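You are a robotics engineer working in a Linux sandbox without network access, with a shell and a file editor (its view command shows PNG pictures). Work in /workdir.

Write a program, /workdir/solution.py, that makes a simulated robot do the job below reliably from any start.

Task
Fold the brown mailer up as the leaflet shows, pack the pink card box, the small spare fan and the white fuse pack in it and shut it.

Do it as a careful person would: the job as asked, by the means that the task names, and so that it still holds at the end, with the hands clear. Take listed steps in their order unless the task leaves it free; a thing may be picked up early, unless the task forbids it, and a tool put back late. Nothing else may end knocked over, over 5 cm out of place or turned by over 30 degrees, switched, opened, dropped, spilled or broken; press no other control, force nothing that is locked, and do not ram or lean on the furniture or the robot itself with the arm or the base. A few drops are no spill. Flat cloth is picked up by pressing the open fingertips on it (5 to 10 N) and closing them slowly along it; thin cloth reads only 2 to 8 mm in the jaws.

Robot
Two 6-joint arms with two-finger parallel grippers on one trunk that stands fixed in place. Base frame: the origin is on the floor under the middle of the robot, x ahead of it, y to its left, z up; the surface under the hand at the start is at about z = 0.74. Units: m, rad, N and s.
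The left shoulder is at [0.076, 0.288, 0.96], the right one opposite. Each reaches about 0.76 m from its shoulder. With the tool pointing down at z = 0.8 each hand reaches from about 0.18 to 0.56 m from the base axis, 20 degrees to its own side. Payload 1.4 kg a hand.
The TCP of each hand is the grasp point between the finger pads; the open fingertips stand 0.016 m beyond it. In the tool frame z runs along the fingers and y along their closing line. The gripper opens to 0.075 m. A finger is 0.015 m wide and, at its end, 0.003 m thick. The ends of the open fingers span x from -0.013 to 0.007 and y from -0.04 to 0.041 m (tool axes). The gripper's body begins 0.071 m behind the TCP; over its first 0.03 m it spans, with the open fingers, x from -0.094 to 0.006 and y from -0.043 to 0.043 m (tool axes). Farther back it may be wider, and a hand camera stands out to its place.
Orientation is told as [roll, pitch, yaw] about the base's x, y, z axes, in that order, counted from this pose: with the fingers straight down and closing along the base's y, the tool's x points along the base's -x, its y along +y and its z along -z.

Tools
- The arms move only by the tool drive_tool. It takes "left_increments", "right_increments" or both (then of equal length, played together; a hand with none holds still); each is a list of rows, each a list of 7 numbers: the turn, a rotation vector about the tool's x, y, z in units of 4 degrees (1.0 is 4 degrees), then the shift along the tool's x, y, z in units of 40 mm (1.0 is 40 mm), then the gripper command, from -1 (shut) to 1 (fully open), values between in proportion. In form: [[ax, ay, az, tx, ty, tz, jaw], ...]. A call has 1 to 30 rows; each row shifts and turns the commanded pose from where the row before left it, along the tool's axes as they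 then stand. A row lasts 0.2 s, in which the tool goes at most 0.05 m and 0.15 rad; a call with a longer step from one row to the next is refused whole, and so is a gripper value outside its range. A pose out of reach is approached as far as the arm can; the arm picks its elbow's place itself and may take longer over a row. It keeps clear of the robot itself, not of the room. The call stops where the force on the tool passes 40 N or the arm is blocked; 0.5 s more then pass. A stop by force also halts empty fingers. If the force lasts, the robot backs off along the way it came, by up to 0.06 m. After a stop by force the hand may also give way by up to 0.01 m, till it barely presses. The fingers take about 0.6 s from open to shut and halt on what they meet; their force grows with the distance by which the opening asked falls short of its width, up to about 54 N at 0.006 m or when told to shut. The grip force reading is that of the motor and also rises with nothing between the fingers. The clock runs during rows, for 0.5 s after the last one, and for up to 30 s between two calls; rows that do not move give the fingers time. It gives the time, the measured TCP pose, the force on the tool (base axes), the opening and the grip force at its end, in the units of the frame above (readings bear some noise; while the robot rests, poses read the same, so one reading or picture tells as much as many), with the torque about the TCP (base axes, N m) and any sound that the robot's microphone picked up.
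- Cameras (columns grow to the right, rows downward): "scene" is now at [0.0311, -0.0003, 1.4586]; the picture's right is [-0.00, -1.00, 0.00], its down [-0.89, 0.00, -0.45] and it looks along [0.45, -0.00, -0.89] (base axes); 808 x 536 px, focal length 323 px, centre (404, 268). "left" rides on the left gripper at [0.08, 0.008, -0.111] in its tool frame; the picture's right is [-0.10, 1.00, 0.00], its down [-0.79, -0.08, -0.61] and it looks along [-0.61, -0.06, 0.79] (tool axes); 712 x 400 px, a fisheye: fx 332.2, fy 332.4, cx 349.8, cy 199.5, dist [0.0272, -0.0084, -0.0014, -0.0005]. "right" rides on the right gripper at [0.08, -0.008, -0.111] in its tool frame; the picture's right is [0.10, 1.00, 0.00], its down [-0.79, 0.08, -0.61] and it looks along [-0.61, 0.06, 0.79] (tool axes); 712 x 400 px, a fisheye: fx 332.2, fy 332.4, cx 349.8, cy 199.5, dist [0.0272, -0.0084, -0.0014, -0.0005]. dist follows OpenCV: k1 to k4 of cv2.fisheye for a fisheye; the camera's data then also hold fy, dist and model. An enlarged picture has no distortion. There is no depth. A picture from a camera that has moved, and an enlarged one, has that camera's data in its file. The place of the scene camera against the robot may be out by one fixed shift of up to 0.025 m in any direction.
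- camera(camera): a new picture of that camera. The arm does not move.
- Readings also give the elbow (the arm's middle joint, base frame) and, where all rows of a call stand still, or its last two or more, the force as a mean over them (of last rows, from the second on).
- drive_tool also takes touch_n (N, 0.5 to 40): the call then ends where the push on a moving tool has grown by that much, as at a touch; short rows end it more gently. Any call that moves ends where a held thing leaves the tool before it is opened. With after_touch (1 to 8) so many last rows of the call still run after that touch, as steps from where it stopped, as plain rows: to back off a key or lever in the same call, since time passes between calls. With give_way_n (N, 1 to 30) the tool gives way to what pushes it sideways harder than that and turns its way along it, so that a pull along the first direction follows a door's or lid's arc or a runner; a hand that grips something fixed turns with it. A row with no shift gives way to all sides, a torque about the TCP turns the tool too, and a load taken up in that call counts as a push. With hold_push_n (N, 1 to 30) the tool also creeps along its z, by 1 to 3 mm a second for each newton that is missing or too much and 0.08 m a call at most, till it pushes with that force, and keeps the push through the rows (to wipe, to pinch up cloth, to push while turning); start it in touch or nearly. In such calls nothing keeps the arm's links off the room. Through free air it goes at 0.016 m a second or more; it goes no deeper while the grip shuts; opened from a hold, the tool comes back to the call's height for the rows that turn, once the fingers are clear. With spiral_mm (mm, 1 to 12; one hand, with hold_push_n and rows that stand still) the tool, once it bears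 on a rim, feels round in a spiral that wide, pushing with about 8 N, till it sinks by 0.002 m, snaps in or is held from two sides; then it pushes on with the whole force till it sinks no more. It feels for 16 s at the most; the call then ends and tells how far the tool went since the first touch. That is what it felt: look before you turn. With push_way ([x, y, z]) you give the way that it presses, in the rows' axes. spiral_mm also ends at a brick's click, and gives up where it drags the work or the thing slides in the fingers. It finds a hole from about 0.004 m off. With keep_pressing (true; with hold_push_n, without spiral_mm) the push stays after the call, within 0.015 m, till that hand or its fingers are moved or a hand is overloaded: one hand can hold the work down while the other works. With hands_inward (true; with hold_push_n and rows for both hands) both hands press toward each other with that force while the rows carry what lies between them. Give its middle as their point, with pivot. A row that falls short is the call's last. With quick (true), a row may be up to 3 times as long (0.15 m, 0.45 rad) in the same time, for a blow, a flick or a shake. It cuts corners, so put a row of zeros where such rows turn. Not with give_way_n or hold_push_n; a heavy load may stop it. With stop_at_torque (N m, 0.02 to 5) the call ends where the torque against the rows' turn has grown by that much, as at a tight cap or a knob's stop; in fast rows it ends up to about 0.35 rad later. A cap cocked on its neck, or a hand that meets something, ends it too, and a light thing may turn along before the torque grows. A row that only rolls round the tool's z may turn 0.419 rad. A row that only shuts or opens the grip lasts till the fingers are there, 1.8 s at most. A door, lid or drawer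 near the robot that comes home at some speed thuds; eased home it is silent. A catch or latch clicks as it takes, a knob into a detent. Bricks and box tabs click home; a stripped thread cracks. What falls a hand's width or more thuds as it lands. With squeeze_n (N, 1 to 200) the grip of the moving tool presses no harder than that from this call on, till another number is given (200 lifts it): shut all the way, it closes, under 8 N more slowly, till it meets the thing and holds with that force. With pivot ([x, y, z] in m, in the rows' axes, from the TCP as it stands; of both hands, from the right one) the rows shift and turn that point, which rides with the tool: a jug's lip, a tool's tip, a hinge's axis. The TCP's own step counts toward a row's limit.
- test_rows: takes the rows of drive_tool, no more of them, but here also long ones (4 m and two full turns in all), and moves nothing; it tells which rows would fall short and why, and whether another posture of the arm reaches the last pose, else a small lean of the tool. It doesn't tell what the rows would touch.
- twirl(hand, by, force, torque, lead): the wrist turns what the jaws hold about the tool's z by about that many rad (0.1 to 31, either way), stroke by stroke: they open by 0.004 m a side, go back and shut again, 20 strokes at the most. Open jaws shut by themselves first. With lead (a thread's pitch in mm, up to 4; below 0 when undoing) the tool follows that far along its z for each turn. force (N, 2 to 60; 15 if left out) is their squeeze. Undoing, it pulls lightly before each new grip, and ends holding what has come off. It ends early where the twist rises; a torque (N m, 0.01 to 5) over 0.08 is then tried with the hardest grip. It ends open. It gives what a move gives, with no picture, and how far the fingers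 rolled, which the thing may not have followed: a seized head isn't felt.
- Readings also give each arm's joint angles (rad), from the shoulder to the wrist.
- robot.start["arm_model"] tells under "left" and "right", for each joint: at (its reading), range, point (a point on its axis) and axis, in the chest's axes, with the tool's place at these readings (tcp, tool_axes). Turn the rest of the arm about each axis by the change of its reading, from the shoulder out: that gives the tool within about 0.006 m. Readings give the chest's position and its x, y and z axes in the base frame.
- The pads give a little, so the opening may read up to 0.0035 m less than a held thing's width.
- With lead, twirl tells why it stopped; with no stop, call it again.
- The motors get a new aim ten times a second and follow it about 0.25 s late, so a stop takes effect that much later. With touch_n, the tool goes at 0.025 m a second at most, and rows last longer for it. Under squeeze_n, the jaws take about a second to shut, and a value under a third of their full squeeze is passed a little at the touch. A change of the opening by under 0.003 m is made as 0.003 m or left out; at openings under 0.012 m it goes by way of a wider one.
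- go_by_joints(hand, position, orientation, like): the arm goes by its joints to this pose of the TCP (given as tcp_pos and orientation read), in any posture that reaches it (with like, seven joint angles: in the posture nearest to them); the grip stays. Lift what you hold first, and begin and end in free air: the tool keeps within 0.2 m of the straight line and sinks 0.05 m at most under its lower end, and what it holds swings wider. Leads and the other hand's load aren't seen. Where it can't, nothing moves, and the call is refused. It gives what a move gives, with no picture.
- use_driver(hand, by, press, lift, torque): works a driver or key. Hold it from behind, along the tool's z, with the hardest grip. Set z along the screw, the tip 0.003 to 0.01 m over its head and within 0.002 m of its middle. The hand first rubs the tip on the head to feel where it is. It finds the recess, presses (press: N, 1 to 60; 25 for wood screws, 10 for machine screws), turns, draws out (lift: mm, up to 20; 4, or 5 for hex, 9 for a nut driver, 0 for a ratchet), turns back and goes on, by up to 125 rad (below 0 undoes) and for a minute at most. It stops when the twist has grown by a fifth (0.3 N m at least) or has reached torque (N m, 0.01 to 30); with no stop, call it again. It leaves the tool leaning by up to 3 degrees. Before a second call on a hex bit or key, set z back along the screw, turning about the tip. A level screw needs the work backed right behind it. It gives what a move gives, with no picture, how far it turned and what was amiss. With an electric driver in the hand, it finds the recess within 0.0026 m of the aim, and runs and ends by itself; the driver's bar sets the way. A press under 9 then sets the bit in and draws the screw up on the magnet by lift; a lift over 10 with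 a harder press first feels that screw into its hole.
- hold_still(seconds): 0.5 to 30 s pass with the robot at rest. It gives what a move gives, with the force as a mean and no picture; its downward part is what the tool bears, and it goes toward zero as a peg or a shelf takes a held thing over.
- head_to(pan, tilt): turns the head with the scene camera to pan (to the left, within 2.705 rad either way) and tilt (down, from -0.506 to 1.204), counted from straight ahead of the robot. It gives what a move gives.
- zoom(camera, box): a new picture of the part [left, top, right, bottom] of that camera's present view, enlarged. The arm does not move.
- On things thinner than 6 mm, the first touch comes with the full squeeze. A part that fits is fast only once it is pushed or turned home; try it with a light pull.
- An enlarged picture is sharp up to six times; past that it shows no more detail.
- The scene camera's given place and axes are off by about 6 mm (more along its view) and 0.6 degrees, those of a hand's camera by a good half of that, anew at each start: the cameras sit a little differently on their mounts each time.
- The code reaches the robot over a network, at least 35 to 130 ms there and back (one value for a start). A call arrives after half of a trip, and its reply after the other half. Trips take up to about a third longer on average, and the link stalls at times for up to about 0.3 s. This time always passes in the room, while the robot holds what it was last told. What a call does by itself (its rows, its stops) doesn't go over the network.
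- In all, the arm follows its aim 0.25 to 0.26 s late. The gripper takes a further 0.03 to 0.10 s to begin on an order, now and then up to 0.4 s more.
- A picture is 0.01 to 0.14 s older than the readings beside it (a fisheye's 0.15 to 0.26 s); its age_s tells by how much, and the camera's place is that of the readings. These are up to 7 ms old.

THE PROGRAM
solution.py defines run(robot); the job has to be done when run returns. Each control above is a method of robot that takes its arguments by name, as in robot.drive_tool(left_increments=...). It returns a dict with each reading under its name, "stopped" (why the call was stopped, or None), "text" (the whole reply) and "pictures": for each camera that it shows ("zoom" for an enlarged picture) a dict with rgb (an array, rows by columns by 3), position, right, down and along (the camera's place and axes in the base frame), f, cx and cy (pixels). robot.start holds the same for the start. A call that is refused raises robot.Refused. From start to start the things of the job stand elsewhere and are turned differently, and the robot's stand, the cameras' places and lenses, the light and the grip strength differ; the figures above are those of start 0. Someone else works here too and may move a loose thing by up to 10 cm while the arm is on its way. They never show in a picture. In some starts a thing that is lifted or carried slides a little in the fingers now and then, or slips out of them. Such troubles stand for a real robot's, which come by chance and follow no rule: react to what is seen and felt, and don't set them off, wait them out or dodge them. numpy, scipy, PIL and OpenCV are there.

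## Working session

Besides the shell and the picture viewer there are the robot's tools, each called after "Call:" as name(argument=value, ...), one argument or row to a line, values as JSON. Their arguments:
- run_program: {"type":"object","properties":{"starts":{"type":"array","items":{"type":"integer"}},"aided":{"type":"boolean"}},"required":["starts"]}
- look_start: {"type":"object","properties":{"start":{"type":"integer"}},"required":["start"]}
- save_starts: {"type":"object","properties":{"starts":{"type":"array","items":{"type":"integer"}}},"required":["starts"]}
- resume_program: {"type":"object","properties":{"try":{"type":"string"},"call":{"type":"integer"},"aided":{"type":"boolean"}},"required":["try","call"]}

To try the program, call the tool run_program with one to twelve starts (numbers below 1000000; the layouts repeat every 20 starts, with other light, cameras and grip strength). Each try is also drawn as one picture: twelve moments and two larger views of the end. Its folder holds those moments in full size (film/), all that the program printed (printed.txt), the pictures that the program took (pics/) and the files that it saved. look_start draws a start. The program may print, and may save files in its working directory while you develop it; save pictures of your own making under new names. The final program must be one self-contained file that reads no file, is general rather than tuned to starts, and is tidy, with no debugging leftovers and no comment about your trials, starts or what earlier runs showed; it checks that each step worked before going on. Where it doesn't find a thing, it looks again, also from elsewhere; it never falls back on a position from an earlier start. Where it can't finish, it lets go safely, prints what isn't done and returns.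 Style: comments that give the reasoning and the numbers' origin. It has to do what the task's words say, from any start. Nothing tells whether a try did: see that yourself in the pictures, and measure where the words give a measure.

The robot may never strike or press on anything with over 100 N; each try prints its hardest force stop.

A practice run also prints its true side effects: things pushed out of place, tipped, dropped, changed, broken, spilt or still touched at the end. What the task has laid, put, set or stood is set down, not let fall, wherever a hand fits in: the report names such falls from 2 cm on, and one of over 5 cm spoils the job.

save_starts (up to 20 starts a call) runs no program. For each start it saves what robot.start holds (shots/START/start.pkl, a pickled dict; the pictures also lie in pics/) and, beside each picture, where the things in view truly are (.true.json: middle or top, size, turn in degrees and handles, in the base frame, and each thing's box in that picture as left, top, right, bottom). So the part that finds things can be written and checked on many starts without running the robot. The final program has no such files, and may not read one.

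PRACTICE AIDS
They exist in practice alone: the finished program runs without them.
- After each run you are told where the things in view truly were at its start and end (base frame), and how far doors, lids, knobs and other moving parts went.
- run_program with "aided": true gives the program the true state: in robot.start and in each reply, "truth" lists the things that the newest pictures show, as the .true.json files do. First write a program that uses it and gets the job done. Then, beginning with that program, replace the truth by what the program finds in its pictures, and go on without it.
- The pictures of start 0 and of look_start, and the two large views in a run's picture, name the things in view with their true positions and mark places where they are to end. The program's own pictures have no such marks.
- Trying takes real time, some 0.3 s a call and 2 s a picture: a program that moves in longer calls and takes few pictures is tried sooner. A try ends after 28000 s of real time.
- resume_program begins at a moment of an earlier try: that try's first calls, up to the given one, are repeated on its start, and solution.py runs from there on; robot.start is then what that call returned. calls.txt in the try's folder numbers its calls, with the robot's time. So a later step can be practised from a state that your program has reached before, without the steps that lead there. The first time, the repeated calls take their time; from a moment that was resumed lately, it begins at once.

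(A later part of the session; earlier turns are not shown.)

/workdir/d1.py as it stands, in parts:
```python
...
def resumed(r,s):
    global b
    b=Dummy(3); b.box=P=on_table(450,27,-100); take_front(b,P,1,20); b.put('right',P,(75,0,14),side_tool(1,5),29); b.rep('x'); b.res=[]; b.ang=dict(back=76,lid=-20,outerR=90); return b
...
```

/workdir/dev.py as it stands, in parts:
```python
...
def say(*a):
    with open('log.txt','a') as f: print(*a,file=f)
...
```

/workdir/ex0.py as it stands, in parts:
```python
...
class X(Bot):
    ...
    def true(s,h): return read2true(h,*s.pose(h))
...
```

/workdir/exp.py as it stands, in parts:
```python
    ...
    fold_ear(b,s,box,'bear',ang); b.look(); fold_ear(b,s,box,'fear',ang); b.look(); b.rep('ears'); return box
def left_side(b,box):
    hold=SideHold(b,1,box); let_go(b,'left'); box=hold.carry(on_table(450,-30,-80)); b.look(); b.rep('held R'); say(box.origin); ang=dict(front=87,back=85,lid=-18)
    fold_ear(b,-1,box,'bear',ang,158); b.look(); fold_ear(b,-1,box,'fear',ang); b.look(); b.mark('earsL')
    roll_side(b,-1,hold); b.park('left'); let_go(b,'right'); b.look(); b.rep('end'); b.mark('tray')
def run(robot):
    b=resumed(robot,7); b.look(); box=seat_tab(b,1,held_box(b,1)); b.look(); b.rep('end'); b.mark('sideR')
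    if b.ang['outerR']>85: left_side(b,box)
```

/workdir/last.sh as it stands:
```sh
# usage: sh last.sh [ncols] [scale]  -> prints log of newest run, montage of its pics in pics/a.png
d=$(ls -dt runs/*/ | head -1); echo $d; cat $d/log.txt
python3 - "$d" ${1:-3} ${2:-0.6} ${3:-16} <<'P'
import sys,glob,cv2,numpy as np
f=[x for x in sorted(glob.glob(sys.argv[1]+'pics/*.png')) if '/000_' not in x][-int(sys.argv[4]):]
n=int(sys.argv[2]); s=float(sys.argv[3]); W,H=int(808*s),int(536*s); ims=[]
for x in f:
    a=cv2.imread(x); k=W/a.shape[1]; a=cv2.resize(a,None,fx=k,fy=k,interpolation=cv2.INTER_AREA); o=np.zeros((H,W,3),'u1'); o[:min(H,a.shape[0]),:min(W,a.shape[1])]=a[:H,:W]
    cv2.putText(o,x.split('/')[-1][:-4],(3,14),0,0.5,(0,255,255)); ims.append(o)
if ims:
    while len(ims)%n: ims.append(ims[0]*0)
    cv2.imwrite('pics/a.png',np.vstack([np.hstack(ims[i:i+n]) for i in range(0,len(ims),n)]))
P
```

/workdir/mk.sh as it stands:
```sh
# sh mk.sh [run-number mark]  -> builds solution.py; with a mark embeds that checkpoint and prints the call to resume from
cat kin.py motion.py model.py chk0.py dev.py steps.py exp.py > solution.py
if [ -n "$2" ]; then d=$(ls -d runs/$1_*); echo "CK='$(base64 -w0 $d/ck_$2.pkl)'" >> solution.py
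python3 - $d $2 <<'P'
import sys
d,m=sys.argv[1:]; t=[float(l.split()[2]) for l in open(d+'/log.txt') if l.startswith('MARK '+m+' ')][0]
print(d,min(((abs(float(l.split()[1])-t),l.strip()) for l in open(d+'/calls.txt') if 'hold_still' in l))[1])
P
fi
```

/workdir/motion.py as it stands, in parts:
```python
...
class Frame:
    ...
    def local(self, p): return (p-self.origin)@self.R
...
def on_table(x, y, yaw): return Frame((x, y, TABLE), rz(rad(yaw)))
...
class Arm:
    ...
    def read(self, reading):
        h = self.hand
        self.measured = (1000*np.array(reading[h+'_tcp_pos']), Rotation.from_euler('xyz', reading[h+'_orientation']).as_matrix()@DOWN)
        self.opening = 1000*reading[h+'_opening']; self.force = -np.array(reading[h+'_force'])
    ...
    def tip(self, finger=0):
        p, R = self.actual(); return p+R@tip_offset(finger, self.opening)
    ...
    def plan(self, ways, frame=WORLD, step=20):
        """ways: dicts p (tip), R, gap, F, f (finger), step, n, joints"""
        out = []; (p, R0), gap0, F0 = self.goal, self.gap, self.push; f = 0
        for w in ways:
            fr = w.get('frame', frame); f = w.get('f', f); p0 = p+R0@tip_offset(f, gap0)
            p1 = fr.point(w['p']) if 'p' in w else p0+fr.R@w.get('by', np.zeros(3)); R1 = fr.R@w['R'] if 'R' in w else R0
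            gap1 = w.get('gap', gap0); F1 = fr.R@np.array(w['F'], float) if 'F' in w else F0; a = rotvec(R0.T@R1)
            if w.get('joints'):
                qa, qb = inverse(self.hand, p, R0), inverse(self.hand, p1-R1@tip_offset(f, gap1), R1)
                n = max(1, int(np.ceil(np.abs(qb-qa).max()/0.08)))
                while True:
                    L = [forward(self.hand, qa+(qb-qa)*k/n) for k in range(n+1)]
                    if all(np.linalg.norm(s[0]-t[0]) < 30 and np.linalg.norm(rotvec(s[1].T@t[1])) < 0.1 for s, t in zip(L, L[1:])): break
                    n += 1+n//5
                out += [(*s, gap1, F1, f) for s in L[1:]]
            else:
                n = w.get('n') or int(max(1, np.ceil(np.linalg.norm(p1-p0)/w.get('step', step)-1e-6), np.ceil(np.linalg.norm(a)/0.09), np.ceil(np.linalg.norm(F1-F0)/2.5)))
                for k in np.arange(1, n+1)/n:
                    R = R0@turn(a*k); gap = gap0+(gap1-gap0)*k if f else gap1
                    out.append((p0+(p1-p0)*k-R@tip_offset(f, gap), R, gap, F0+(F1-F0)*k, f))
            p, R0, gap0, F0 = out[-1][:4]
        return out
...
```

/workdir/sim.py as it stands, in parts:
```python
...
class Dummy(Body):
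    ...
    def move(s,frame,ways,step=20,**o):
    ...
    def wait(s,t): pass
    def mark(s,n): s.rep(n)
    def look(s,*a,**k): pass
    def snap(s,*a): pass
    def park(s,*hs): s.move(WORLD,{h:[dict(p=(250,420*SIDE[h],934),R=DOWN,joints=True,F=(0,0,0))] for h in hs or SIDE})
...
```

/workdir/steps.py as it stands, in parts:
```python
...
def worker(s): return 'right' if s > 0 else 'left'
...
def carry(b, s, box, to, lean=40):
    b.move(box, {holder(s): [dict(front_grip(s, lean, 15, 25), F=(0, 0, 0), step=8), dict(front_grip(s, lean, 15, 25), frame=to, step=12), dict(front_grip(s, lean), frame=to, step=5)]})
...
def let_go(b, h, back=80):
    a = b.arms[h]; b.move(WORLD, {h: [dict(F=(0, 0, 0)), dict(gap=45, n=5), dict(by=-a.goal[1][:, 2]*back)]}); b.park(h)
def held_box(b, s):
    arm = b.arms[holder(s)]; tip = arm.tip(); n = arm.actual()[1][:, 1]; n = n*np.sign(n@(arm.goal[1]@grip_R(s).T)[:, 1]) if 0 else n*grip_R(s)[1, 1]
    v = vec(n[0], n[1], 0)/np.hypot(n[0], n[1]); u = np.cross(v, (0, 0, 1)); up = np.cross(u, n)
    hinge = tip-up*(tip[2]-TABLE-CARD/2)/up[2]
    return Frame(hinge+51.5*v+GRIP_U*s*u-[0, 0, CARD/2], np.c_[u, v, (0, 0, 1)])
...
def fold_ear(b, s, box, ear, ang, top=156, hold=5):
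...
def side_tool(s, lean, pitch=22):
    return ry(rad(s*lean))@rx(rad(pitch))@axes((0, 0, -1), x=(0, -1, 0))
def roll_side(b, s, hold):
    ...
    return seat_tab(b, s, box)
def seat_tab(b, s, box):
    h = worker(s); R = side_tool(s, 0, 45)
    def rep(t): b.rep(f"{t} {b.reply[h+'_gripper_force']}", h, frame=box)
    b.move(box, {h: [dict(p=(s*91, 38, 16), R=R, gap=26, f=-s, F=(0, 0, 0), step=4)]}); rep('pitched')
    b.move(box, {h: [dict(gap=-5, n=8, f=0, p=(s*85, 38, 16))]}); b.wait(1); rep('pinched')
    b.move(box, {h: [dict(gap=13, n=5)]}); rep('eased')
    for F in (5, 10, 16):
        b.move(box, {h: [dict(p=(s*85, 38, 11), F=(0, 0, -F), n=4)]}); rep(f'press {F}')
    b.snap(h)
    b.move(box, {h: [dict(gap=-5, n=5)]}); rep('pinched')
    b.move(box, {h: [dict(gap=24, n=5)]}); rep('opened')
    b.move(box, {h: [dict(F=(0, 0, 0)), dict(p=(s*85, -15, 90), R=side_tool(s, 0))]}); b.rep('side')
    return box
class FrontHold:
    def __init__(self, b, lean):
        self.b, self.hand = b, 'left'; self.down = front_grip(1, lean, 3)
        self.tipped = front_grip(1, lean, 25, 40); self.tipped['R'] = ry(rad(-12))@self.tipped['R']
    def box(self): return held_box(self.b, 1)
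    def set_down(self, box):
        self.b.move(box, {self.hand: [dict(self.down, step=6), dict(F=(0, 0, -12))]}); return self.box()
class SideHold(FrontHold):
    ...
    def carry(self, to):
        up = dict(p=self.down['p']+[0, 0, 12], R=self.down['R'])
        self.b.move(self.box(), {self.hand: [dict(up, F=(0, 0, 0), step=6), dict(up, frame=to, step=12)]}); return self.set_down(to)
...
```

```bash
cd /workdir && sh last.sh 3 0.7 9 | tail -42
```

```text
runs/044_start7/
pitched 4.3 r[78,20,9] g26 F[-3,4,-6] M=(453,29,1,-97.0,0) fearR=90 innerR=83 topR=83 outerR=90 front=86 bearR=90 innerL=1 fearL=-1 back=84 topL=1 outerL=1 bearL=-17 lid=-19
pinched 54.7 r[86,21,10] g8 F[2,3,-4] M=(454,30,1,-97.0,0) innerR=111 topR=69
eased 5.5 r[84,23,12] g14 F[2,3,-3] fearR=91 innerR=107
press 5 5.7 r[84,22,9] g14 F[-2,5,-13] M=(454,30,0,-97.0,0)
press 10 4.7 r[84,21,9] g14 F[-3,6,-19] 
press 16 4.1 r[85,20,7] g14 F[1,7,-23] 
pinched 54.9 r[87,19,7] g8 F[-2,6,-26] fearR=90 innerR=110 topR=70
opened 0.4 r[82,17,5] g24 F[0,5,-25] innerR=108
side M=(454,30,1,-97.0,0)
end 
MARK sideR 275.8
held R M=(462,-27,0,-79.0,0) innerR=112 topR=69
[447.09 -30.86 740.  ]
bear top l[-47,24,30] g0 F[1,2,-4] M=(463,-27,0,-79.0,0) topR=68 back=83 bearL=122
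held 
bear bearL=60
fear top l[-57,-32,26] g0 F[3,2,-1] front=85 fearL=172 outerL=0
held M=(463,-28,0,-79.0,0)
fear fearL=101
MARK earsL 339.7
lifted M=(457,-26,26,-79.0,12)
on finger l[-188,4,32] g0 F[1,-1,-1] M=(461,-29,1,-79.0,0) innerL=8 topL=9 outerL=16
up innerL=9 topL=100 outerL=23 bearL=63
roll 50 l[-77,13,101] g70 F[19,5,-15] M=(467,-40,0,-81.0,0) innerR=111 topR=69 innerL=-7 topL=126 outerL=22 bearL=65
roll 90 l[-47,5,71] g60 F[2,1,-1] innerL=7 topL=141 outerL=6 bearL=87
roll 130 l[-44,2,41] g46 F[4,3,-1] topL=151 outerL=4 bearL=93
roll 160 l[-54,2,21] g29 F[4,2,-3] innerL=9 fearL=99 topL=158 outerL=0 bearL=98
pitched 0.4 l[-75,38,19] g26 F[-1,0,-1] fearL=98 bearL=97
pinched 54.8 l[-69,41,24] g3 F[-8,-2,1] innerL=19 fearL=94 topL=148 bearL=94
eased 0.1 l[-64,41,25] g13 F[0,0,0] M=(467,-39,0,-81.0,0) innerL=14 fearL=95 topL=150 outerL=1 bearL=95
press 5 0.1 l[-65,39,18] g12 F[-2,-1,-6] fearL=100 topL=155 outerL=0 bearL=99
press 10 0.0 l[-65,37,12] g12 F[-2,-2,-8] innerL=16 fearL=106 topL=156 bearL=105
   NOTE stops so far: 1 stopped in row 4 (left hand): the arm was blocked; the commanded pose is now the measured one
```

```bash
cd /workdir && python3 - <<'P'
s=open('steps.py').read()
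a=s.index('def seat_tab'); e=s.index('class FrontHold')
s=s[:a]+'''def seat_tab(b, s, box):
    h = worker(s)
    b.move(box, {h: [dict(p=(s*91, 0, 14), R=side_tool(s, 0), gap=26, f=-s, F=(0, 0, 0), step=4), dict(gap=-5, n=8, f=0, p=(s*85, 0, 14))]}); b.rep('pinched', h, frame=box)
    b.move(box, {h: [dict(gap=26, n=4), dict(p=(s*85, 0, 30))]}); b.rep('opened', h, frame=box)
    press_top(b, s, box)
def press_top(b, s, box):
    h = worker(s); R = side_tool(s, 0, 45)
    def rep(t): b.rep(f"{t} {b.reply[h+'_gripper_force']}", h, frame=box)
    b.move(box, {h: [dict(p=(s*85, 37, 26), R=R, gap=26, step=8)]}); rep('pitched')
    for F in (4, 9, 16):
        b.move(box, {h: [dict(p=(s*85, 37, 11), F=(0, 0, -F), n=4)]}); rep(f'press {F}')
    b.snap(h)
    b.move(box, {h: [dict(F=(0, 0, 0)), dict(p=(s*85, -15, 90), R=side_tool(s, 0))]}); b.rep('side')
'''+s[e:]
open('steps.py','w').write(s)
s=open('exp.py').read()
s=s[:s.index('def run')]+'''def run(robot):
    b=resumed(robot,7); b.look(); box=b.box
    b.move(box,{'right':[dict(p=(85,0,30),R=side_tool(1,0),gap=26,step=10)]}); b.rep('down','right')
    press_top(b,1,box); b.look(); b.rep('end'); b.mark('sideR'); say(b.reply['text'][-600:], list(b.reply.keys()))
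'''
open('exp.py','w').write(s)
P
sh mk.sh 044 sideR
```

```text
runs/044_start7 89 275.8 s hold_still
```

Call:
resume_program(
  try="044_start7",
  call=89,
  aided=true,
)

```text
start 7: the program ran to its end; ended at 289 s after 10 calls; force stops 0; side effects: spares box front is still touched; picture: runs/045_start7/film.png
truly, at the start (base frame, m): brown mailer middle [0.471, -0.017, 0.741], turned -84.0 degrees; pink card box middle [0.396, -0.326, 0.748], turned 34.0 degrees; brown mailer inside top [0.475, -0.017, 0.743], turned -84.0 degrees; small spare fan middle [0.555, 0.193, 0.748], turned 56.0 degrees; white fuse pack middle [0.508, -0.331, 0.748], turned 91.0 degrees; brown mailer right front ear middle [0.401, -0.132, 0.741], turned to -0.0 degrees (shut 90.0, open 0.0); brown mailer right inner wall middle [0.49, -0.205, 0.741], turned to -0.0 degrees (shut 90.0, open 0.0); brown mailer right wall top middle [0.487, -0.171, 0.741], turned to -0.0 degrees (shut 90.0, open 0.0); brown mailer right outer wall middle [0.483, -0.136, 0.741], turned to -0.0 degrees (shut 90.0, open 0.0); brown mailer front wall middle [0.389, -0.026, 0.741], turned to 0.0 degrees (shut 90.0, open 0.0); brown mailer right back ear middle [0.563, -0.116, 0.741], turned to 0.0 degrees (shut 90.0, open 0.0); brown mailer left inner wall middle [0.451, 0.171, 0.741], turned to -0.0 degrees (shut 90.0, open 0.0); brown mailer left front ear middle [0.379, 0.082, 0.741], turned to -0.0 degrees (shut 90.0, open 0.0); brown mailer back wall middle [0.554, -0.008, 0.741], turned to -0.0 degrees (shut 90.0, open 0.0); brown mailer left wall top middle [0.455, 0.137, 0.741], turned to -0.0 degrees (shut 90.0, open 0.0); brown mailer right lid wing middle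 [0.645, -0.1, 0.741], turned to 0.0 degrees (shut 90.0, open 0.0)
truly, at the end (base frame, m): brown mailer middle [0.453, 0.03, 0.742], turned -98.0 degrees; pink card box middle [0.396, -0.326, 0.748], turned 34.0 degrees; brown mailer inside top [0.457, 0.029, 0.743], turned -98.0 degrees; small spare fan middle [0.601, 0.183, 0.748], turned 56.0 degrees; white fuse pack middle [0.508, -0.331, 0.748], turned 91.0 degrees; brown mailer left front ear middle [0.415, 0.144, 0.771], turned to -1.1 degrees (shut 90.0, open 0.0); brown mailer right inner wall middle [0.44, -0.066, 0.805], turned to 63.0 degrees (shut 90.0, open 0.0); brown mailer front wall middle [0.4, 0.037, 0.773], turned to 86.2 degrees (shut 90.0, open 0.0); brown mailer right wall top middle [0.436, -0.096, 0.794], turned to 50.6 degrees (shut 90.0, open 0.0); brown mailer right front ear middle [0.411, -0.05, 0.773], turned to 89.4 degrees (shut 90.0, open 0.0); brown mailer right outer wall middle [0.438, -0.077, 0.766], turned to 51.8 degrees (shut 90.0, open 0.0); brown mailer right back ear middle [0.475, -0.061, 0.775], turned to 84.9 degrees (shut 90.0, open 0.0); brown mailer left outer wall middle [0.47, 0.148, 0.742], turned to 0.8 degrees (shut 90.0, open 0.0); brown mailer right lid wing middle [0.524, -0.081, 0.847], turned to 0.4 degrees (shut 90.0, open 0.0); brown mailer left wall top middle [0.475, 0.183, 0.742], turned to 1.1 degrees (shut 90.0, open 0.0); brown mailer left back ear middle [0.53, 0.126, 0.77], turned to -17.2 degrees (shut 90.0, open 0.0)
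truly, parts that move: brown mailer right front ear turns from 90 (shut) to 0 (open) degrees: -0 at the start, -0 to 91.3 on the way, 89.4 at the end; brown mailer right inner wall turns from 90 (shut) to 0 (open) degrees: -0 at the start, -0 to 111.4 on the way, 63 at the end; brown mailer right wall top turns from 90 (shut) to 0 (open) degrees: -0 at the start, -0 to 89.6 on the way, 50.6 at the end; brown mailer right outer wall turns from 90 (shut) to 0 (open) degrees: -0 at the start, -0 to 90.4 on the way, 51.8 at the end; brown mailer front wall turns from 90 (shut) to 0 (open) degrees: 0 at the start, 0 to 86.5 on the way, 86.2 at the end; brown mailer right back ear turns from 90 (shut) to 0 (open) degrees: 0 at the start, 0 to 90 on the way, 84.9 at the end; brown mailer left inner wall turns from 90 (shut) to 0 (open) degrees: -0 at the start, -0 to -0 on the way, -0 at the end; brown mailer left front ear turns from 90 (shut) to 0 (open) degrees: -0 at the start, -1.1 to -0 on the way, -1.1 at the end
```

```bash
cd /workdir && sh last.sh 2 0.9 3 | tail -42
```

```text
runs/045_start7/
down r[83,1,30] g26 F[-3,4,-2] M=(454,30,1,-97.0,0) fearR=90 innerR=108 topR=70 outerR=90 front=86 bearR=90 innerL=1 fearL=-1 back=84 topL=1 outerL=1 bearL=-17 lid=-19
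pitched 0.1 r[84,38,25] g26 F[2,-3,0] 
press 4 0.9 r[86,32,14] g27 F[-3,3,-12] M=(454,30,0,-97.0,0)
press 9 0.7 r[86,30,13] g27 F[-2,2,-18] 
press 16 2.0 r[88,29,11] g27 F[-3,3,-26] 
side M=(453,30,1,-98.0,0) fearR=89 innerR=63 topR=51 outerR=52 bearR=85
end 
MARK sideR 288.5
rce: 54.9
left_joint angles: [0.506, 0.59, 0.0, 1.855, 0.504, 1.255, -1.232]
left_elbow: [0.2061, 0.2189, 1.1791]
right_tcp_pos: [0.4261, -0.0494, 0.8453]
right_orientation: [-0.023, -0.391, -0.117]
right_force: [0.9, 1.3, -0.9]
right_mean force: [1.0, 1.25, -0.81]
right_ft_torque: [-0.01, -0.01, 0.02]
right_opening: 0.0268
right_gripper_force: 0.1
right_joint angles: [0.642, 0.618, 0.0, 1.548, 0.7, 1.854, 0.724]
right_elbow: [0.1992, -0.196, 1.1748]
chest position: [-0.0001, -0.0003, 0.9597]
chest axes: [[1.0, 0.0, 0.0002], [0.0, 1.0, 0.0], [-0.0002, 0.0, 1.0]]
head pan, tilt: [-0.227, 1.136] ['stopped', 'text', 'time', 'left_tcp_pos', 'left_orientation', 'left_force', 'left_mean force', 'left_ft_torque', 'left_opening', 'left_gripper_force', 'left_joint angles', 'left_elbow', 'right_tcp_pos', 'right_orientation', 'right_force', 'right_mean force', 'right_ft_torque', 'right_opening', 'right_gripper_force', 'right_joint angles', 'right_elbow', 'chest position', 'chest axes', 'head pan, tilt', 'truth', 'pictures']
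```

View /workdir/pics/a.png

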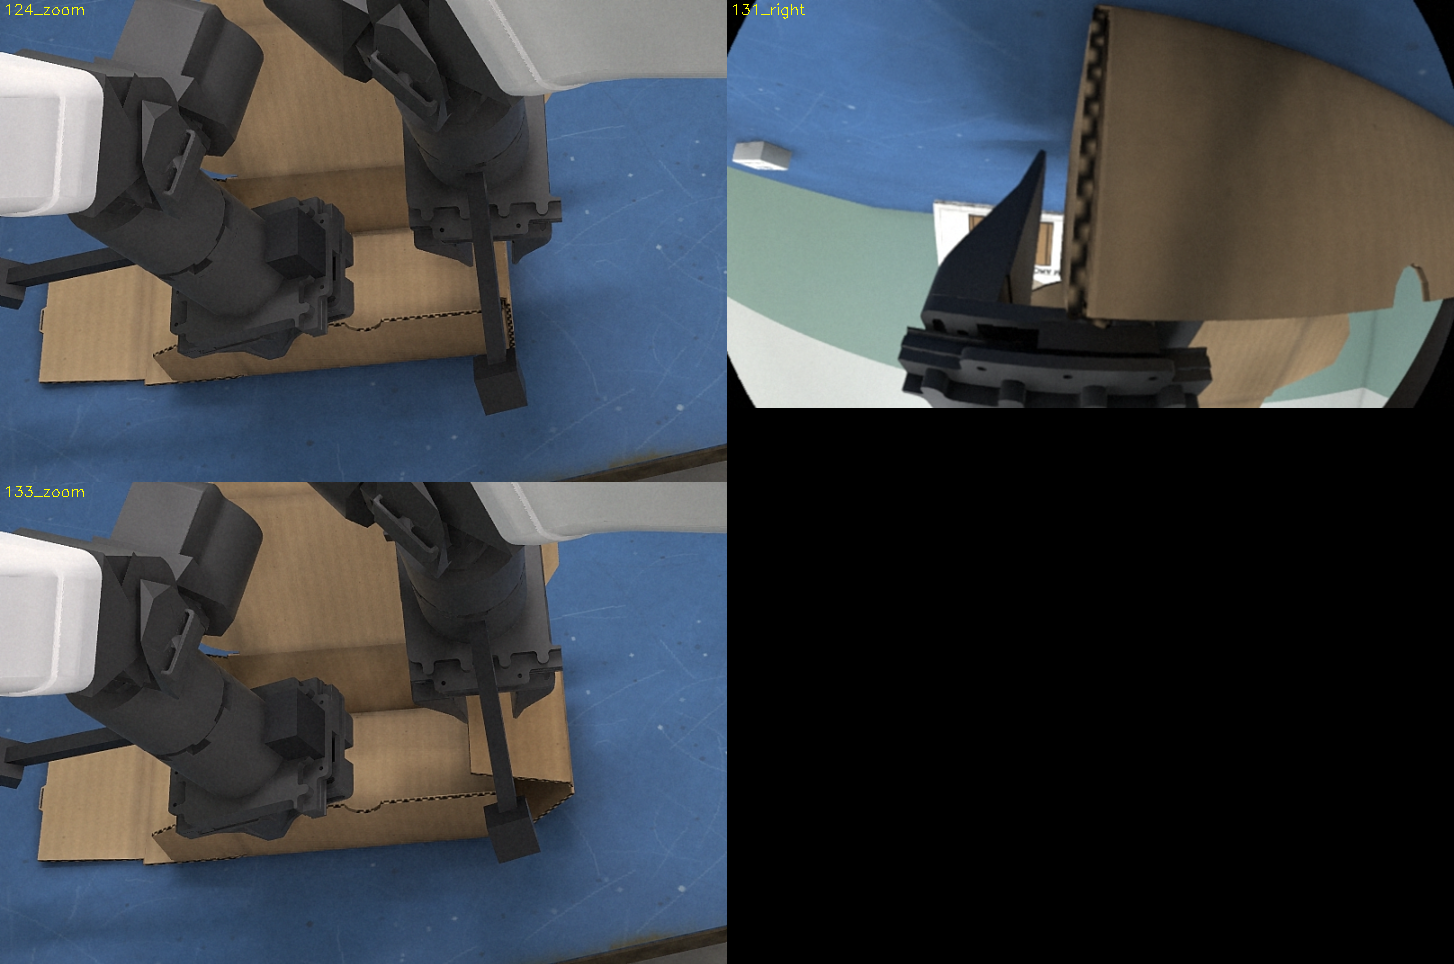

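```bash
cd /workdir && python3 - <<'P'
s=open('steps.py').read()
a=s.index('def seat_tab'); e=s.index('class FrontHold')
s=s[:a]+'''def seat_tab(b, s, box):
    h = worker(s)
    def rep(t): b.rep(f"{t} {b.reply[h+'_gripper_force']}", h, frame=box)
    b.move(box, {h: [dict(p=(s*91, 0, 14), R=side_tool(s, 0), gap=26, f=-s, F=(0, 0, 0), step=4)]}); rep('ready')
    b.move(box, {h: [dict(gap=-5, n=8, f=0, p=(s*85, 0, 15))]}, squeeze_n=20); rep('pinched'); b.wait(1); rep('pinched')
    for F in (12, 20, 27):
        b.move(box, {h: [dict(p=(s*85, 0, 8), F=(0, 0, -F), n=4)]}); rep(f'press {F}')
    b.move(box, {h: [dict(F=(0, 0, 0), n=4), dict(gap=26, n=4)]}); rep('opened')
    b.move(box, {h: [dict(p=(s*85, -15, 90))]}, squeeze_n=200); b.rep('side')
    return box
'''+s[e:]
open('steps.py','w').write(s)
s=open('exp.py').read()
s=s[:s.index('def run')]+'''def run(robot):
    b=resumed(robot,7); b.look(); box=seat_tab(b,1,held_box(b,1)); b.look(); b.rep('end'); b.mark('sideR')
'''
open('exp.py','w').write(s)
P
sh mk.sh 040 rolled
```

```text
runs/040_start7 75 255.4 s hold_still
```

Call:
resume_program(
  try="040_start7",
  call=75,
  aided=true,
)

```text
start 7: the program crashed; ended at 265 s after 8 calls; force stops 0; side effects: spares box front is still touched; spares box right side is still touched; spares box right inner is still touched; picture: runs/046_start7/film.png
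truly, at the start (base frame, m): brown mailer middle [0.471, -0.017, 0.741], turned -84.0 degrees; pink card box middle [0.396, -0.326, 0.748], turned 34.0 degrees; brown mailer inside top [0.475, -0.017, 0.743], turned -84.0 degrees; small spare fan middle [0.555, 0.193, 0.748], turned 56.0 degrees; white fuse pack middle [0.508, -0.331, 0.748], turned 91.0 degrees; brown mailer right front ear middle [0.401, -0.132, 0.741], turned to -0.0 degrees (shut 90.0, open 0.0); brown mailer right inner wall middle [0.49, -0.205, 0.741], turned to -0.0 degrees (shut 90.0, open 0.0); brown mailer right wall top middle [0.487, -0.171, 0.741], turned to -0.0 degrees (shut 90.0, open 0.0); brown mailer right outer wall middle [0.483, -0.136, 0.741], turned to -0.0 degrees (shut 90.0, open 0.0); brown mailer front wall middle [0.389, -0.026, 0.741], turned to 0.0 degrees (shut 90.0, open 0.0); brown mailer right back ear middle [0.563, -0.116, 0.741], turned to 0.0 degrees (shut 90.0, open 0.0); brown mailer left inner wall middle [0.451, 0.171, 0.741], turned to -0.0 degrees (shut 90.0, open 0.0); brown mailer left front ear middle [0.379, 0.082, 0.741], turned to -0.0 degrees (shut 90.0, open 0.0); brown mailer back wall middle [0.554, -0.008, 0.741], turned to -0.0 degrees (shut 90.0, open 0.0); brown mailer left wall top middle [0.455, 0.137, 0.741], turned to -0.0 degrees (shut 90.0, open 0.0); brown mailer right lid wing middle [0.645, -0.1, 0.741], turned to 0.0 degrees (shut 90.0, open 0.0)
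truly, at the end (base frame, m): brown mailer middle [0.448, 0.028, 0.741], turned -100.0 degrees; pink card box middle [0.396, -0.326, 0.748], turned 34.0 degrees; brown mailer inside top [0.452, 0.027, 0.743], turned -100.0 degrees; small spare fan middle [0.601, 0.183, 0.748], turned 56.0 degrees; white fuse pack middle [0.508, -0.331, 0.748], turned 91.0 degrees; brown mailer right outer wall middle [0.432, -0.059, 0.773], turned to 90.3 degrees (shut 90.0, open 0.0); brown mailer right inner wall middle [0.433, -0.053, 0.775], turned to 100.1 degrees (shut 90.0, open 0.0); brown mailer right front ear middle [0.403, -0.05, 0.773], turned to 89.8 degrees (shut 90.0, open 0.0); brown mailer right wall top middle [0.433, -0.055, 0.805], turned to 80.3 degrees (shut 90.0, open 0.0); brown mailer right back ear middle [0.465, -0.062, 0.774], turned to 89.8 degrees (shut 90.0, open 0.0); brown mailer left front ear middle [0.414, 0.143, 0.771], turned to -1.1 degrees (shut 90.0, open 0.0); brown mailer front wall middle [0.395, 0.037, 0.773], turned to 86.4 degrees (shut 90.0, open 0.0); brown mailer left outer wall middle [0.47, 0.146, 0.742], turned to 0.8 degrees (shut 90.0, open 0.0); brown mailer back wall middle [0.502, 0.018, 0.773], turned to 83.8 degrees (shut 90.0, open 0.0); brown mailer left wall top middle [0.476, 0.18, 0.742], turned to 1.1 degrees (shut 90.0, open 0.0); brown mailer right lid wing middle [0.508, -0.085, 0.849], turned to 0.4 degrees (shut 90.0, open 0.0)
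truly, parts that move: brown mailer right front ear turns from 90 (shut) to 0 (open) degrees: -0 at the start, -0 to 91.3 on the way, 89.8 at the end; brown mailer right inner wall turns from 90 (shut) to 0 (open) degrees: -0 at the start, -0 to 110.8 on the way, 100.1 at the end; brown mailer right wall top turns from 90 (shut) to 0 (open) degrees: -0 at the start, -0 to 89.6 on the way, 80.3 at the end; brown mailer right outer wall turns from 90 (shut) to 0 (open) degrees: -0 at the start, -0 to 90.3 on the way, 90.3 at the end; brown mailer front wall turns from 90 (shut) to 0 (open) degrees: 0 at the start, 0 to 86.6 on the way, 86.4 at the end; brown mailer right back ear turns from 90 (shut) to 0 (open) degrees: 0 at the start, 0 to 89.8 on the way, 89.8 at the end; brown mailer left inner wall turns from 90 (shut) to 0 (open) degrees: -0 at the start, -0 to -0 on the way, -0 at the end; brown mailer left front ear turns from 90 (shut) to 0 (open) degrees: -0 at the start, -1.1 to -0 on the way, -1.1 at the end
Traceback (most recent call last):
  File "solution.py", line 439, in run
    b=resumed(robot,7); b.look(); box=seat_tab(b,1,held_box(b,1)); b.look(); b.rep('end'); b.mark('sideR')
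                                      ~~~~~~~~^^^^^^^^^^^^^^^^^^^
  File "solution.py", line 392, in seat_tab
    b.move(box, {h: [dict(F=(0, 0, 0), n=4), dict(gap=26, n=4)]}); rep('opened')
    ~~~~~~^^^^^^^^^^^^^^^^^^^^^^^^^^^^^^^^^^^^^^^^^^^^^^^^^^^^^^^
  File "solution.py", line 128, in move
    self.note(self.robot.drive_tool(**{h+'_increments': self.arms[h].rows(p[i:i+30]) for h, p in paths.items()}, **options))
              ~~~~~~~~~~~~~~~~~~~~~^^^^^^^^^^^^^^^^^^^^^^^^^^^^^^^^^^^^^^^^^^^^^^^^^^^^^^^^^^^^^^^^^^^^^^^^^^^^^^^^^^^^^^^^
Refused: row 1 steps farther than a row can; nothing moved
```

```bash
cd /workdir && sh last.sh 2 0.9 3 | tail -42
```

```text
runs/046_start7/
ready 1.7 r[79,2,15] g26 F[-3,1,-2] M=(448,28,1,-100.0,0) fearR=89 innerR=86 topR=78 outerR=89 front=87 bearR=89 innerL=1 fearL=-1 back=84 topL=1 outerL=1 bearL=-17 lid=-19
pinched 22.1 r[88,4,16] g9 F[4,-4,0] fearR=90 innerR=111 topR=69 outerR=90 front=86 bearR=90
pinched 21.7 r[88,4,16] g9 F[3,-2,0] 
press 12 21.9 r[88,1,14] g9 F[1,-1,-17] M=(448,28,0,-100.0,0)
press 20 22.3 r[90,-1,12] g9 F[-1,2,-24] innerR=110 topR=70
   NOTE heard: click
press 27 22.5 r[93,-4,5] g9 F[-1,2,-28] innerR=100 topR=80
```

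```bash
cd /workdir
python3 - <<'P'
s=open('motion.py').read()
s=s.replace('''        odd = [''','''        self.sounds += re.findall(r'heard: (.*)', reply['text'])
        odd = [''')
s=s.replace("np.ceil(np.linalg.norm(F1-F0)/2.5)))","np.ceil(np.linalg.norm(F1-F0)/2.5)))\n                n = max(n, int(np.ceil(np.linalg.norm(F1-F0)/2.5)))")
open('motion.py','w').write(s)
s=open('steps.py').read()
a=s.index('def seat_tab'); e=s.index('class FrontHold')
s=s[:a]+'''def seat_tab(b, s, box):
    h = worker(s); b.sounds.clear()
    def rep(t): b.rep(f"{t} {b.reply[h+'_gripper_force']}", h, frame=box)
    b.move(box, {h: [dict(p=(s*91, 0, 15), R=side_tool(s, 0), gap=26, f=-s, F=(0, 0, 0), step=4)]}); rep('ready')
    for squeeze in (14, 20, 28):
        b.move(box, {h: [dict(gap=-5, n=8, f=0, p=(s*85, 0, 16))]}, squeeze_n=squeeze); rep('pinched')
        if b.arms[h].opening < 10.5: break
    for F in (14, 18, 22, 26, 30):
        b.move(box, {h: [dict(p=(s*85, 0, 10), F=(0, 0, -F), n=3)]}); rep(f'press {F}')
        if b.sounds: break
    b.move(box, {h: [dict(F=(0, 0, 0)), dict(gap=26, n=4)]}); rep('opened')
    b.move(box, {h: [dict(p=(s*85, -15, 90))]}, squeeze_n=200); b.rep('side')
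    return box
'''+s[e:]
open('steps.py','w').write(s)
s=open('exp.py').read()
s=s[:s.index('def left_side')]+'''def left_side(b,box):
    hold=SideHold(b,1,box); b.rep('taken','right'); let_go(b,'left'); box=hold.carry(on_table(450,-30,-80)); b.look(); b.rep('held R','right'); say(box.origin); ang=dict(front=87,back=85,lid=-18)
    box=b.box; hold.v=box.local(b.arms['right'].tip())[1]
    fold_ear(b,-1,box,'bear',ang,158); b.look(); fold_ear(b,-1,box,'fear',ang); b.look(); b.mark('earsL')
    roll_side(b,-1,hold); b.park('left'); let_go(b,'right'); b.look(); b.rep('end'); b.mark('tray')
def run(robot):
    b=resumed(robot,7); b.look(); box=seat_tab(b,1,held_box(b,1)); b.look(); b.rep('end'); b.mark('sideR')
    if b.ang['outerR']>85: left_side(b,b.box)
'''
open('exp.py','w').write(s)
P
sh mk.sh 040 rolled
```

```text
runs/040_start7 75 255.4 s hold_still
```

Call:
resume_program(
  try="040_start7",
  call=75,
  aided=true,
)

```text
start 7: the program ran to its end; ended at 387 s after 52 calls; force stops 0; side effects: none; picture: runs/047_start7/film.png
truly, at the start (base frame, m): brown mailer middle [0.471, -0.017, 0.741], turned -84.0 degrees; pink card box middle [0.396, -0.326, 0.748], turned 34.0 degrees; brown mailer inside top [0.475, -0.017, 0.743], turned -84.0 degrees; small spare fan middle [0.555, 0.193, 0.748], turned 56.0 degrees; white fuse pack middle [0.508, -0.331, 0.748], turned 91.0 degrees; brown mailer right front ear middle [0.401, -0.132, 0.741], turned to -0.0 degrees (shut 90.0, open 0.0); brown mailer right inner wall middle [0.49, -0.205, 0.741], turned to -0.0 degrees (shut 90.0, open 0.0); brown mailer right wall top middle [0.487, -0.171, 0.741], turned to -0.0 degrees (shut 90.0, open 0.0); brown mailer right outer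 wall middle [0.483, -0.136, 0.741], turned to -0.0 degrees (shut 90.0, open 0.0); brown mailer front wall middle [0.389, -0.026, 0.741], turned to 0.0 degrees (shut 90.0, open 0.0); brown mailer right back ear middle [0.563, -0.116, 0.741], turned to 0.0 degrees (shut 90.0, open 0.0); brown mailer left inner wall middle [0.451, 0.171, 0.741], turned to -0.0 degrees (shut 90.0, open 0.0); brown mailer left front ear middle [0.379, 0.082, 0.741], turned to -0.0 degrees (shut 90.0, open 0.0); brown mailer back wall middle [0.554, -0.008, 0.741], turned to -0.0 degrees (shut 90.0, open 0.0); brown mailer left wall top middle [0.455, 0.137, 0.741], turned to -0.0 degrees (shut 90.0, open 0.0); brown mailer right lid wing middle [0.645, -0.1, 0.741], turned to 0.0 degrees (shut 90.0, open 0.0)
truly, at the end (base frame, m): brown mailer middle [0.449, -0.031, 0.741], turned -80.0 degrees; pink card box middle [0.396, -0.326, 0.748], turned 34.0 degrees; brown mailer inside top [0.453, -0.03, 0.743], turned -80.0 degrees; small spare fan middle [0.601, 0.183, 0.748], turned 56.0 degrees; white fuse pack middle [0.508, -0.331, 0.748], turned 91.0 degrees; brown mailer right wall top middle [0.464, -0.115, 0.805], turned to 81.0 degrees (shut 90.0, open 0.0); brown mailer right outer wall middle [0.464, -0.118, 0.773], turned to 89.6 degrees (shut 90.0, open 0.0); brown mailer right inner wall middle [0.463, -0.111, 0.775], turned to 98.3 degrees (shut 90.0, open 0.0); brown mailer left lid wing middle [0.502, 0.081, 0.85], turned to -1.2 degrees (shut 90.0, open 0.0); brown mailer left wall top middle [0.434, 0.053, 0.805], turned to 80.3 degrees (shut 90.0, open 0.0); brown mailer right lid wing middle [0.537, -0.117, 0.851], turned to 0.4 degrees (shut 90.0, open 0.0); brown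 mailer left front ear middle [0.405, 0.048, 0.772], turned to 89.5 degrees (shut 90.0, open 0.0); brown mailer right back ear middle [0.493, -0.109, 0.772], turned to 89.4 degrees (shut 90.0, open 0.0); brown mailer left outer wall middle [0.433, 0.056, 0.773], turned to 89.6 degrees (shut 90.0, open 0.0); brown mailer left inner wall middle [0.434, 0.049, 0.775], turned to 98.9 degrees (shut 90.0, open 0.0); brown mailer front wall middle [0.397, -0.04, 0.773], turned to 89.0 degrees (shut 90.0, open 0.0)
truly, parts that move: brown mailer right front ear turns from 90 (shut) to 0 (open) degrees: -0 at the start, -0 to 91.3 on the way, 89.4 at the end; brown mailer right inner wall turns from 90 (shut) to 0 (open) degrees: -0 at the start, -0 to 111.4 on the way, 98.3 at the end; brown mailer right wall top turns from 90 (shut) to 0 (open) degrees: -0 at the start, -0 to 89.6 on the way, 81 at the end; brown mailer right outer wall turns from 90 (shut) to 0 (open) degrees: -0 at the start, -0 to 90.3 on the way, 89.6 at the end; brown mailer front wall turns from 90 (shut) to 0 (open) degrees: 0 at the start, 0 to 89 on the way, 89 at the end; brown mailer right back ear turns from 90 (shut) to 0 (open) degrees: 0 at the start, 0 to 89.8 on the way, 89.4 at the end; brown mailer left inner wall turns from 90 (shut) to 0 (open) degrees: -0 at the start, -0 to 110.6 on the way, 98.9 at the end; brown mailer left front ear turns from 90 (shut) to 0 (open) degrees: -0 at the start, -1.1 to 150.4 on the way, 89.5 at the end
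```

```bash
cd /workdir && sh last.sh 3 0.7 6 | tail -52
```

```text
runs/047_start7/
ready 1.8 r[79,3,15] g26 F[-3,1,-2] M=(448,28,1,-100.0,0) fearR=90 innerR=85 topR=78 outerR=90 front=86 bearR=89 innerL=1 fearL=-1 back=84 topL=1 outerL=1 bearL=-17 lid=-19
pinched 12.5 r[88,5,16] g9 F[4,-4,0] innerR=111 topR=69 bearR=90
press 14 13.0 r[89,2,12] g9 F[1,0,-16] M=(448,28,0,-100.0,0) innerR=102 topR=79
   NOTE heard: click
press 18 13.6 r[90,1,10] g9 F[0,1,-20] innerR=98 topR=82 back=87
opened 0.1 r[86,5,14] g26 F[-1,1,-1] M=(448,28,1,-100.0,1) fearR=89 front=87 bearR=89 back=88
side 
end 
MARK sideR 268.4
taken r[86,-2,26] g9 F[0,1,-1] fearR=90 innerR=99 topR=81 front=88 bearR=90
held R r[86,-5,23] g8 F[0,1,-13] M=(449,-30,1,-80.0,0)
[445.77 -31.24 740.  ]
bear top l[-56,32,25] g0 F[2,1,-2] M=(448,-30,1,-80.0,0) bearL=157
held bearL=156
bear 
fear top l[-55,-35,27] g0 F[2,0,-1] M=(448,-31,1,-80.0,0) fearL=150 outerL=0 bearL=91
held 
fear fearL=88
MARK earsL 332.3
lifted M=(443,-30,25,-80.0,12) fearR=89 bearR=89 lid=-22
on finger l[-188,-1,33] g0 F[2,-1,0] M=(448,-31,2,-80.0,1) fearR=90 topR=82 bearR=90 innerL=7 topL=8 outerL=16
up innerL=6 fearL=89 topL=6 outerL=85 wingL=-1
roll 50 l[-61,-2,88] g70 F[4,4,-4] M=(448,-31,1,-80.0,1) innerL=12 fearL=90 topL=39 outerL=90
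roll 90 l[-45,-2,70] g58 F[3,1,0] M=(448,-31,0,-80.0,0) fearR=89 topR=81 bearR=89 innerL=10 topL=77
roll 130 l[-44,-1,45] g46 F[4,2,-3] fearR=90 bearR=90 innerL=21 topL=100
roll 160 l[-58,1,19] g28 F[3,4,-2] front=89 innerL=60 topL=99 bearL=90
   NOTE stopped in row 2 (left hand): the held thing left the tool; the commanded pose is now the measured one
ready 1.1 l[-75,1,15] g26 F[4,3,-1] M=(449,-31,1,-80.0,0) innerL=74 fearL=89 topL=90 outerL=89 bearL=89
pinched 11.6 l[-79,2,17] g17 F[-1,-1,0] topR=82 innerL=95 topL=76
pinched 20.1 l[-84,2,17] g9 F[-3,0,0] innerL=111 fearL=90 topL=70 outerL=90 bearL=90
press 14 19.7 l[-84,-1,13] g9 F[-3,-1,-17] M=(449,-31,0,-80.0,0) innerL=110
press 18 20.0 l[-85,-2,12] g9 F[-1,0,-19] innerL=109 topL=71
   NOTE heard: click
press 22 20.3 l[-87,-4,9] g9 F[-2,1,-23] innerL=100 topL=80
opened 0.0 l[-84,3,15] g26 F[0,1,0] M=(449,-31,1,-80.0,0) innerL=99 fearL=89 bearL=89
side 
end M=(449,-31,0,-80.0,0) fearR=89 innerR=98 topR=81 bearR=89 fearL=90 back=89
MARK tray 387.3
```

```bash
cd /workdir; sh last.sh 1 1.0 1 >/dev/null; python3 - <<'P'
import json,glob
for t in json.load(open('shots/7/pics/000_scene.true.json'))['things']:
    if 'mailer ' not in t['name'] or 'inside' in t['name'] or 'lid' in t['name'] or 'tuck' in t['name']: print({k:v for k,v in t.items() if k!='box'})
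P
ls pics | head -40
```

```text
{'name': 'brown mailer', 'centre': [0.471, -0.017, 0.741], 'size': [0.176, 0.103, 0.003], 'yaw': -84.0, 'tilt': 0, 'foot_top_z': [0.74, 0.743]}
{'name': 'pink card box', 'centre': [0.396, -0.326, 0.748], 'size': [0.07, 0.045, 0.016], 'yaw': 34.0, 'tilt': 0, 'foot_top_z': [0.74, 0.756]}
{'name': 'brown mailer inside', 'top': [0.475, -0.017, 0.743], 'size': [0.132, 0.076], 'yaw': -84.0}
{'name': 'small spare fan', 'centre': [0.555, 0.193, 0.748], 'size': [0.05, 0.05, 0.016], 'yaw': 56.0, 'tilt': 0, 'foot_top_z': [0.74, 0.756]}
{'name': 'white fuse pack', 'centre': [0.508, -0.331, 0.748], 'size': [0.055, 0.032, 0.016], 'yaw': 91.0, 'tilt': 0, 'foot_top_z': [0.74, 0.756]}
{'name': 'brown mailer right lid wing', 'centre': [0.645, -0.1, 0.741], 'handles': [[0.657, -0.121, 0.741]], 'moves': 'turns', 'axis': [-0.99, -0.1, 0.0], 'pivot': [0.641, -0.077, 0.741], 'now': 0.0, 'shut_open': [90.0, 0.0]}
a.png
all.png
rect.png
```

View /workdir/pics/a.png

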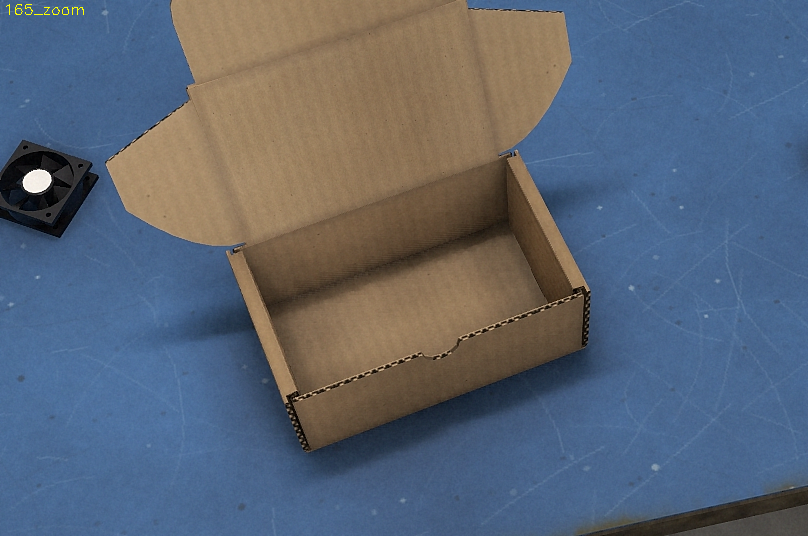

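```bash
cd /workdir && ls runs | head -8; for d in runs/001* runs/002* runs/003*; do ls $d/pics | head -12 | tr '\n' ' '; echo; done
```

```text
002_start16
003_start16
004_start0
005_start0
006_start0
006_start7
007_start0
008_start0

000_left.json 000_left.png 000_right.json 000_right.png 000_scene.json 000_scene.png 002_scene.json 002_scene.png 
000_left.json 000_left.png 000_right.json 000_right.png 000_scene.json 000_scene.png 001_zoom.json 001_zoom.png 002_zoom.json 002_zoom.png 003_zoom.json 003_zoom.png ls: cannot access 'runs/001*/pics': No such file or directory
```

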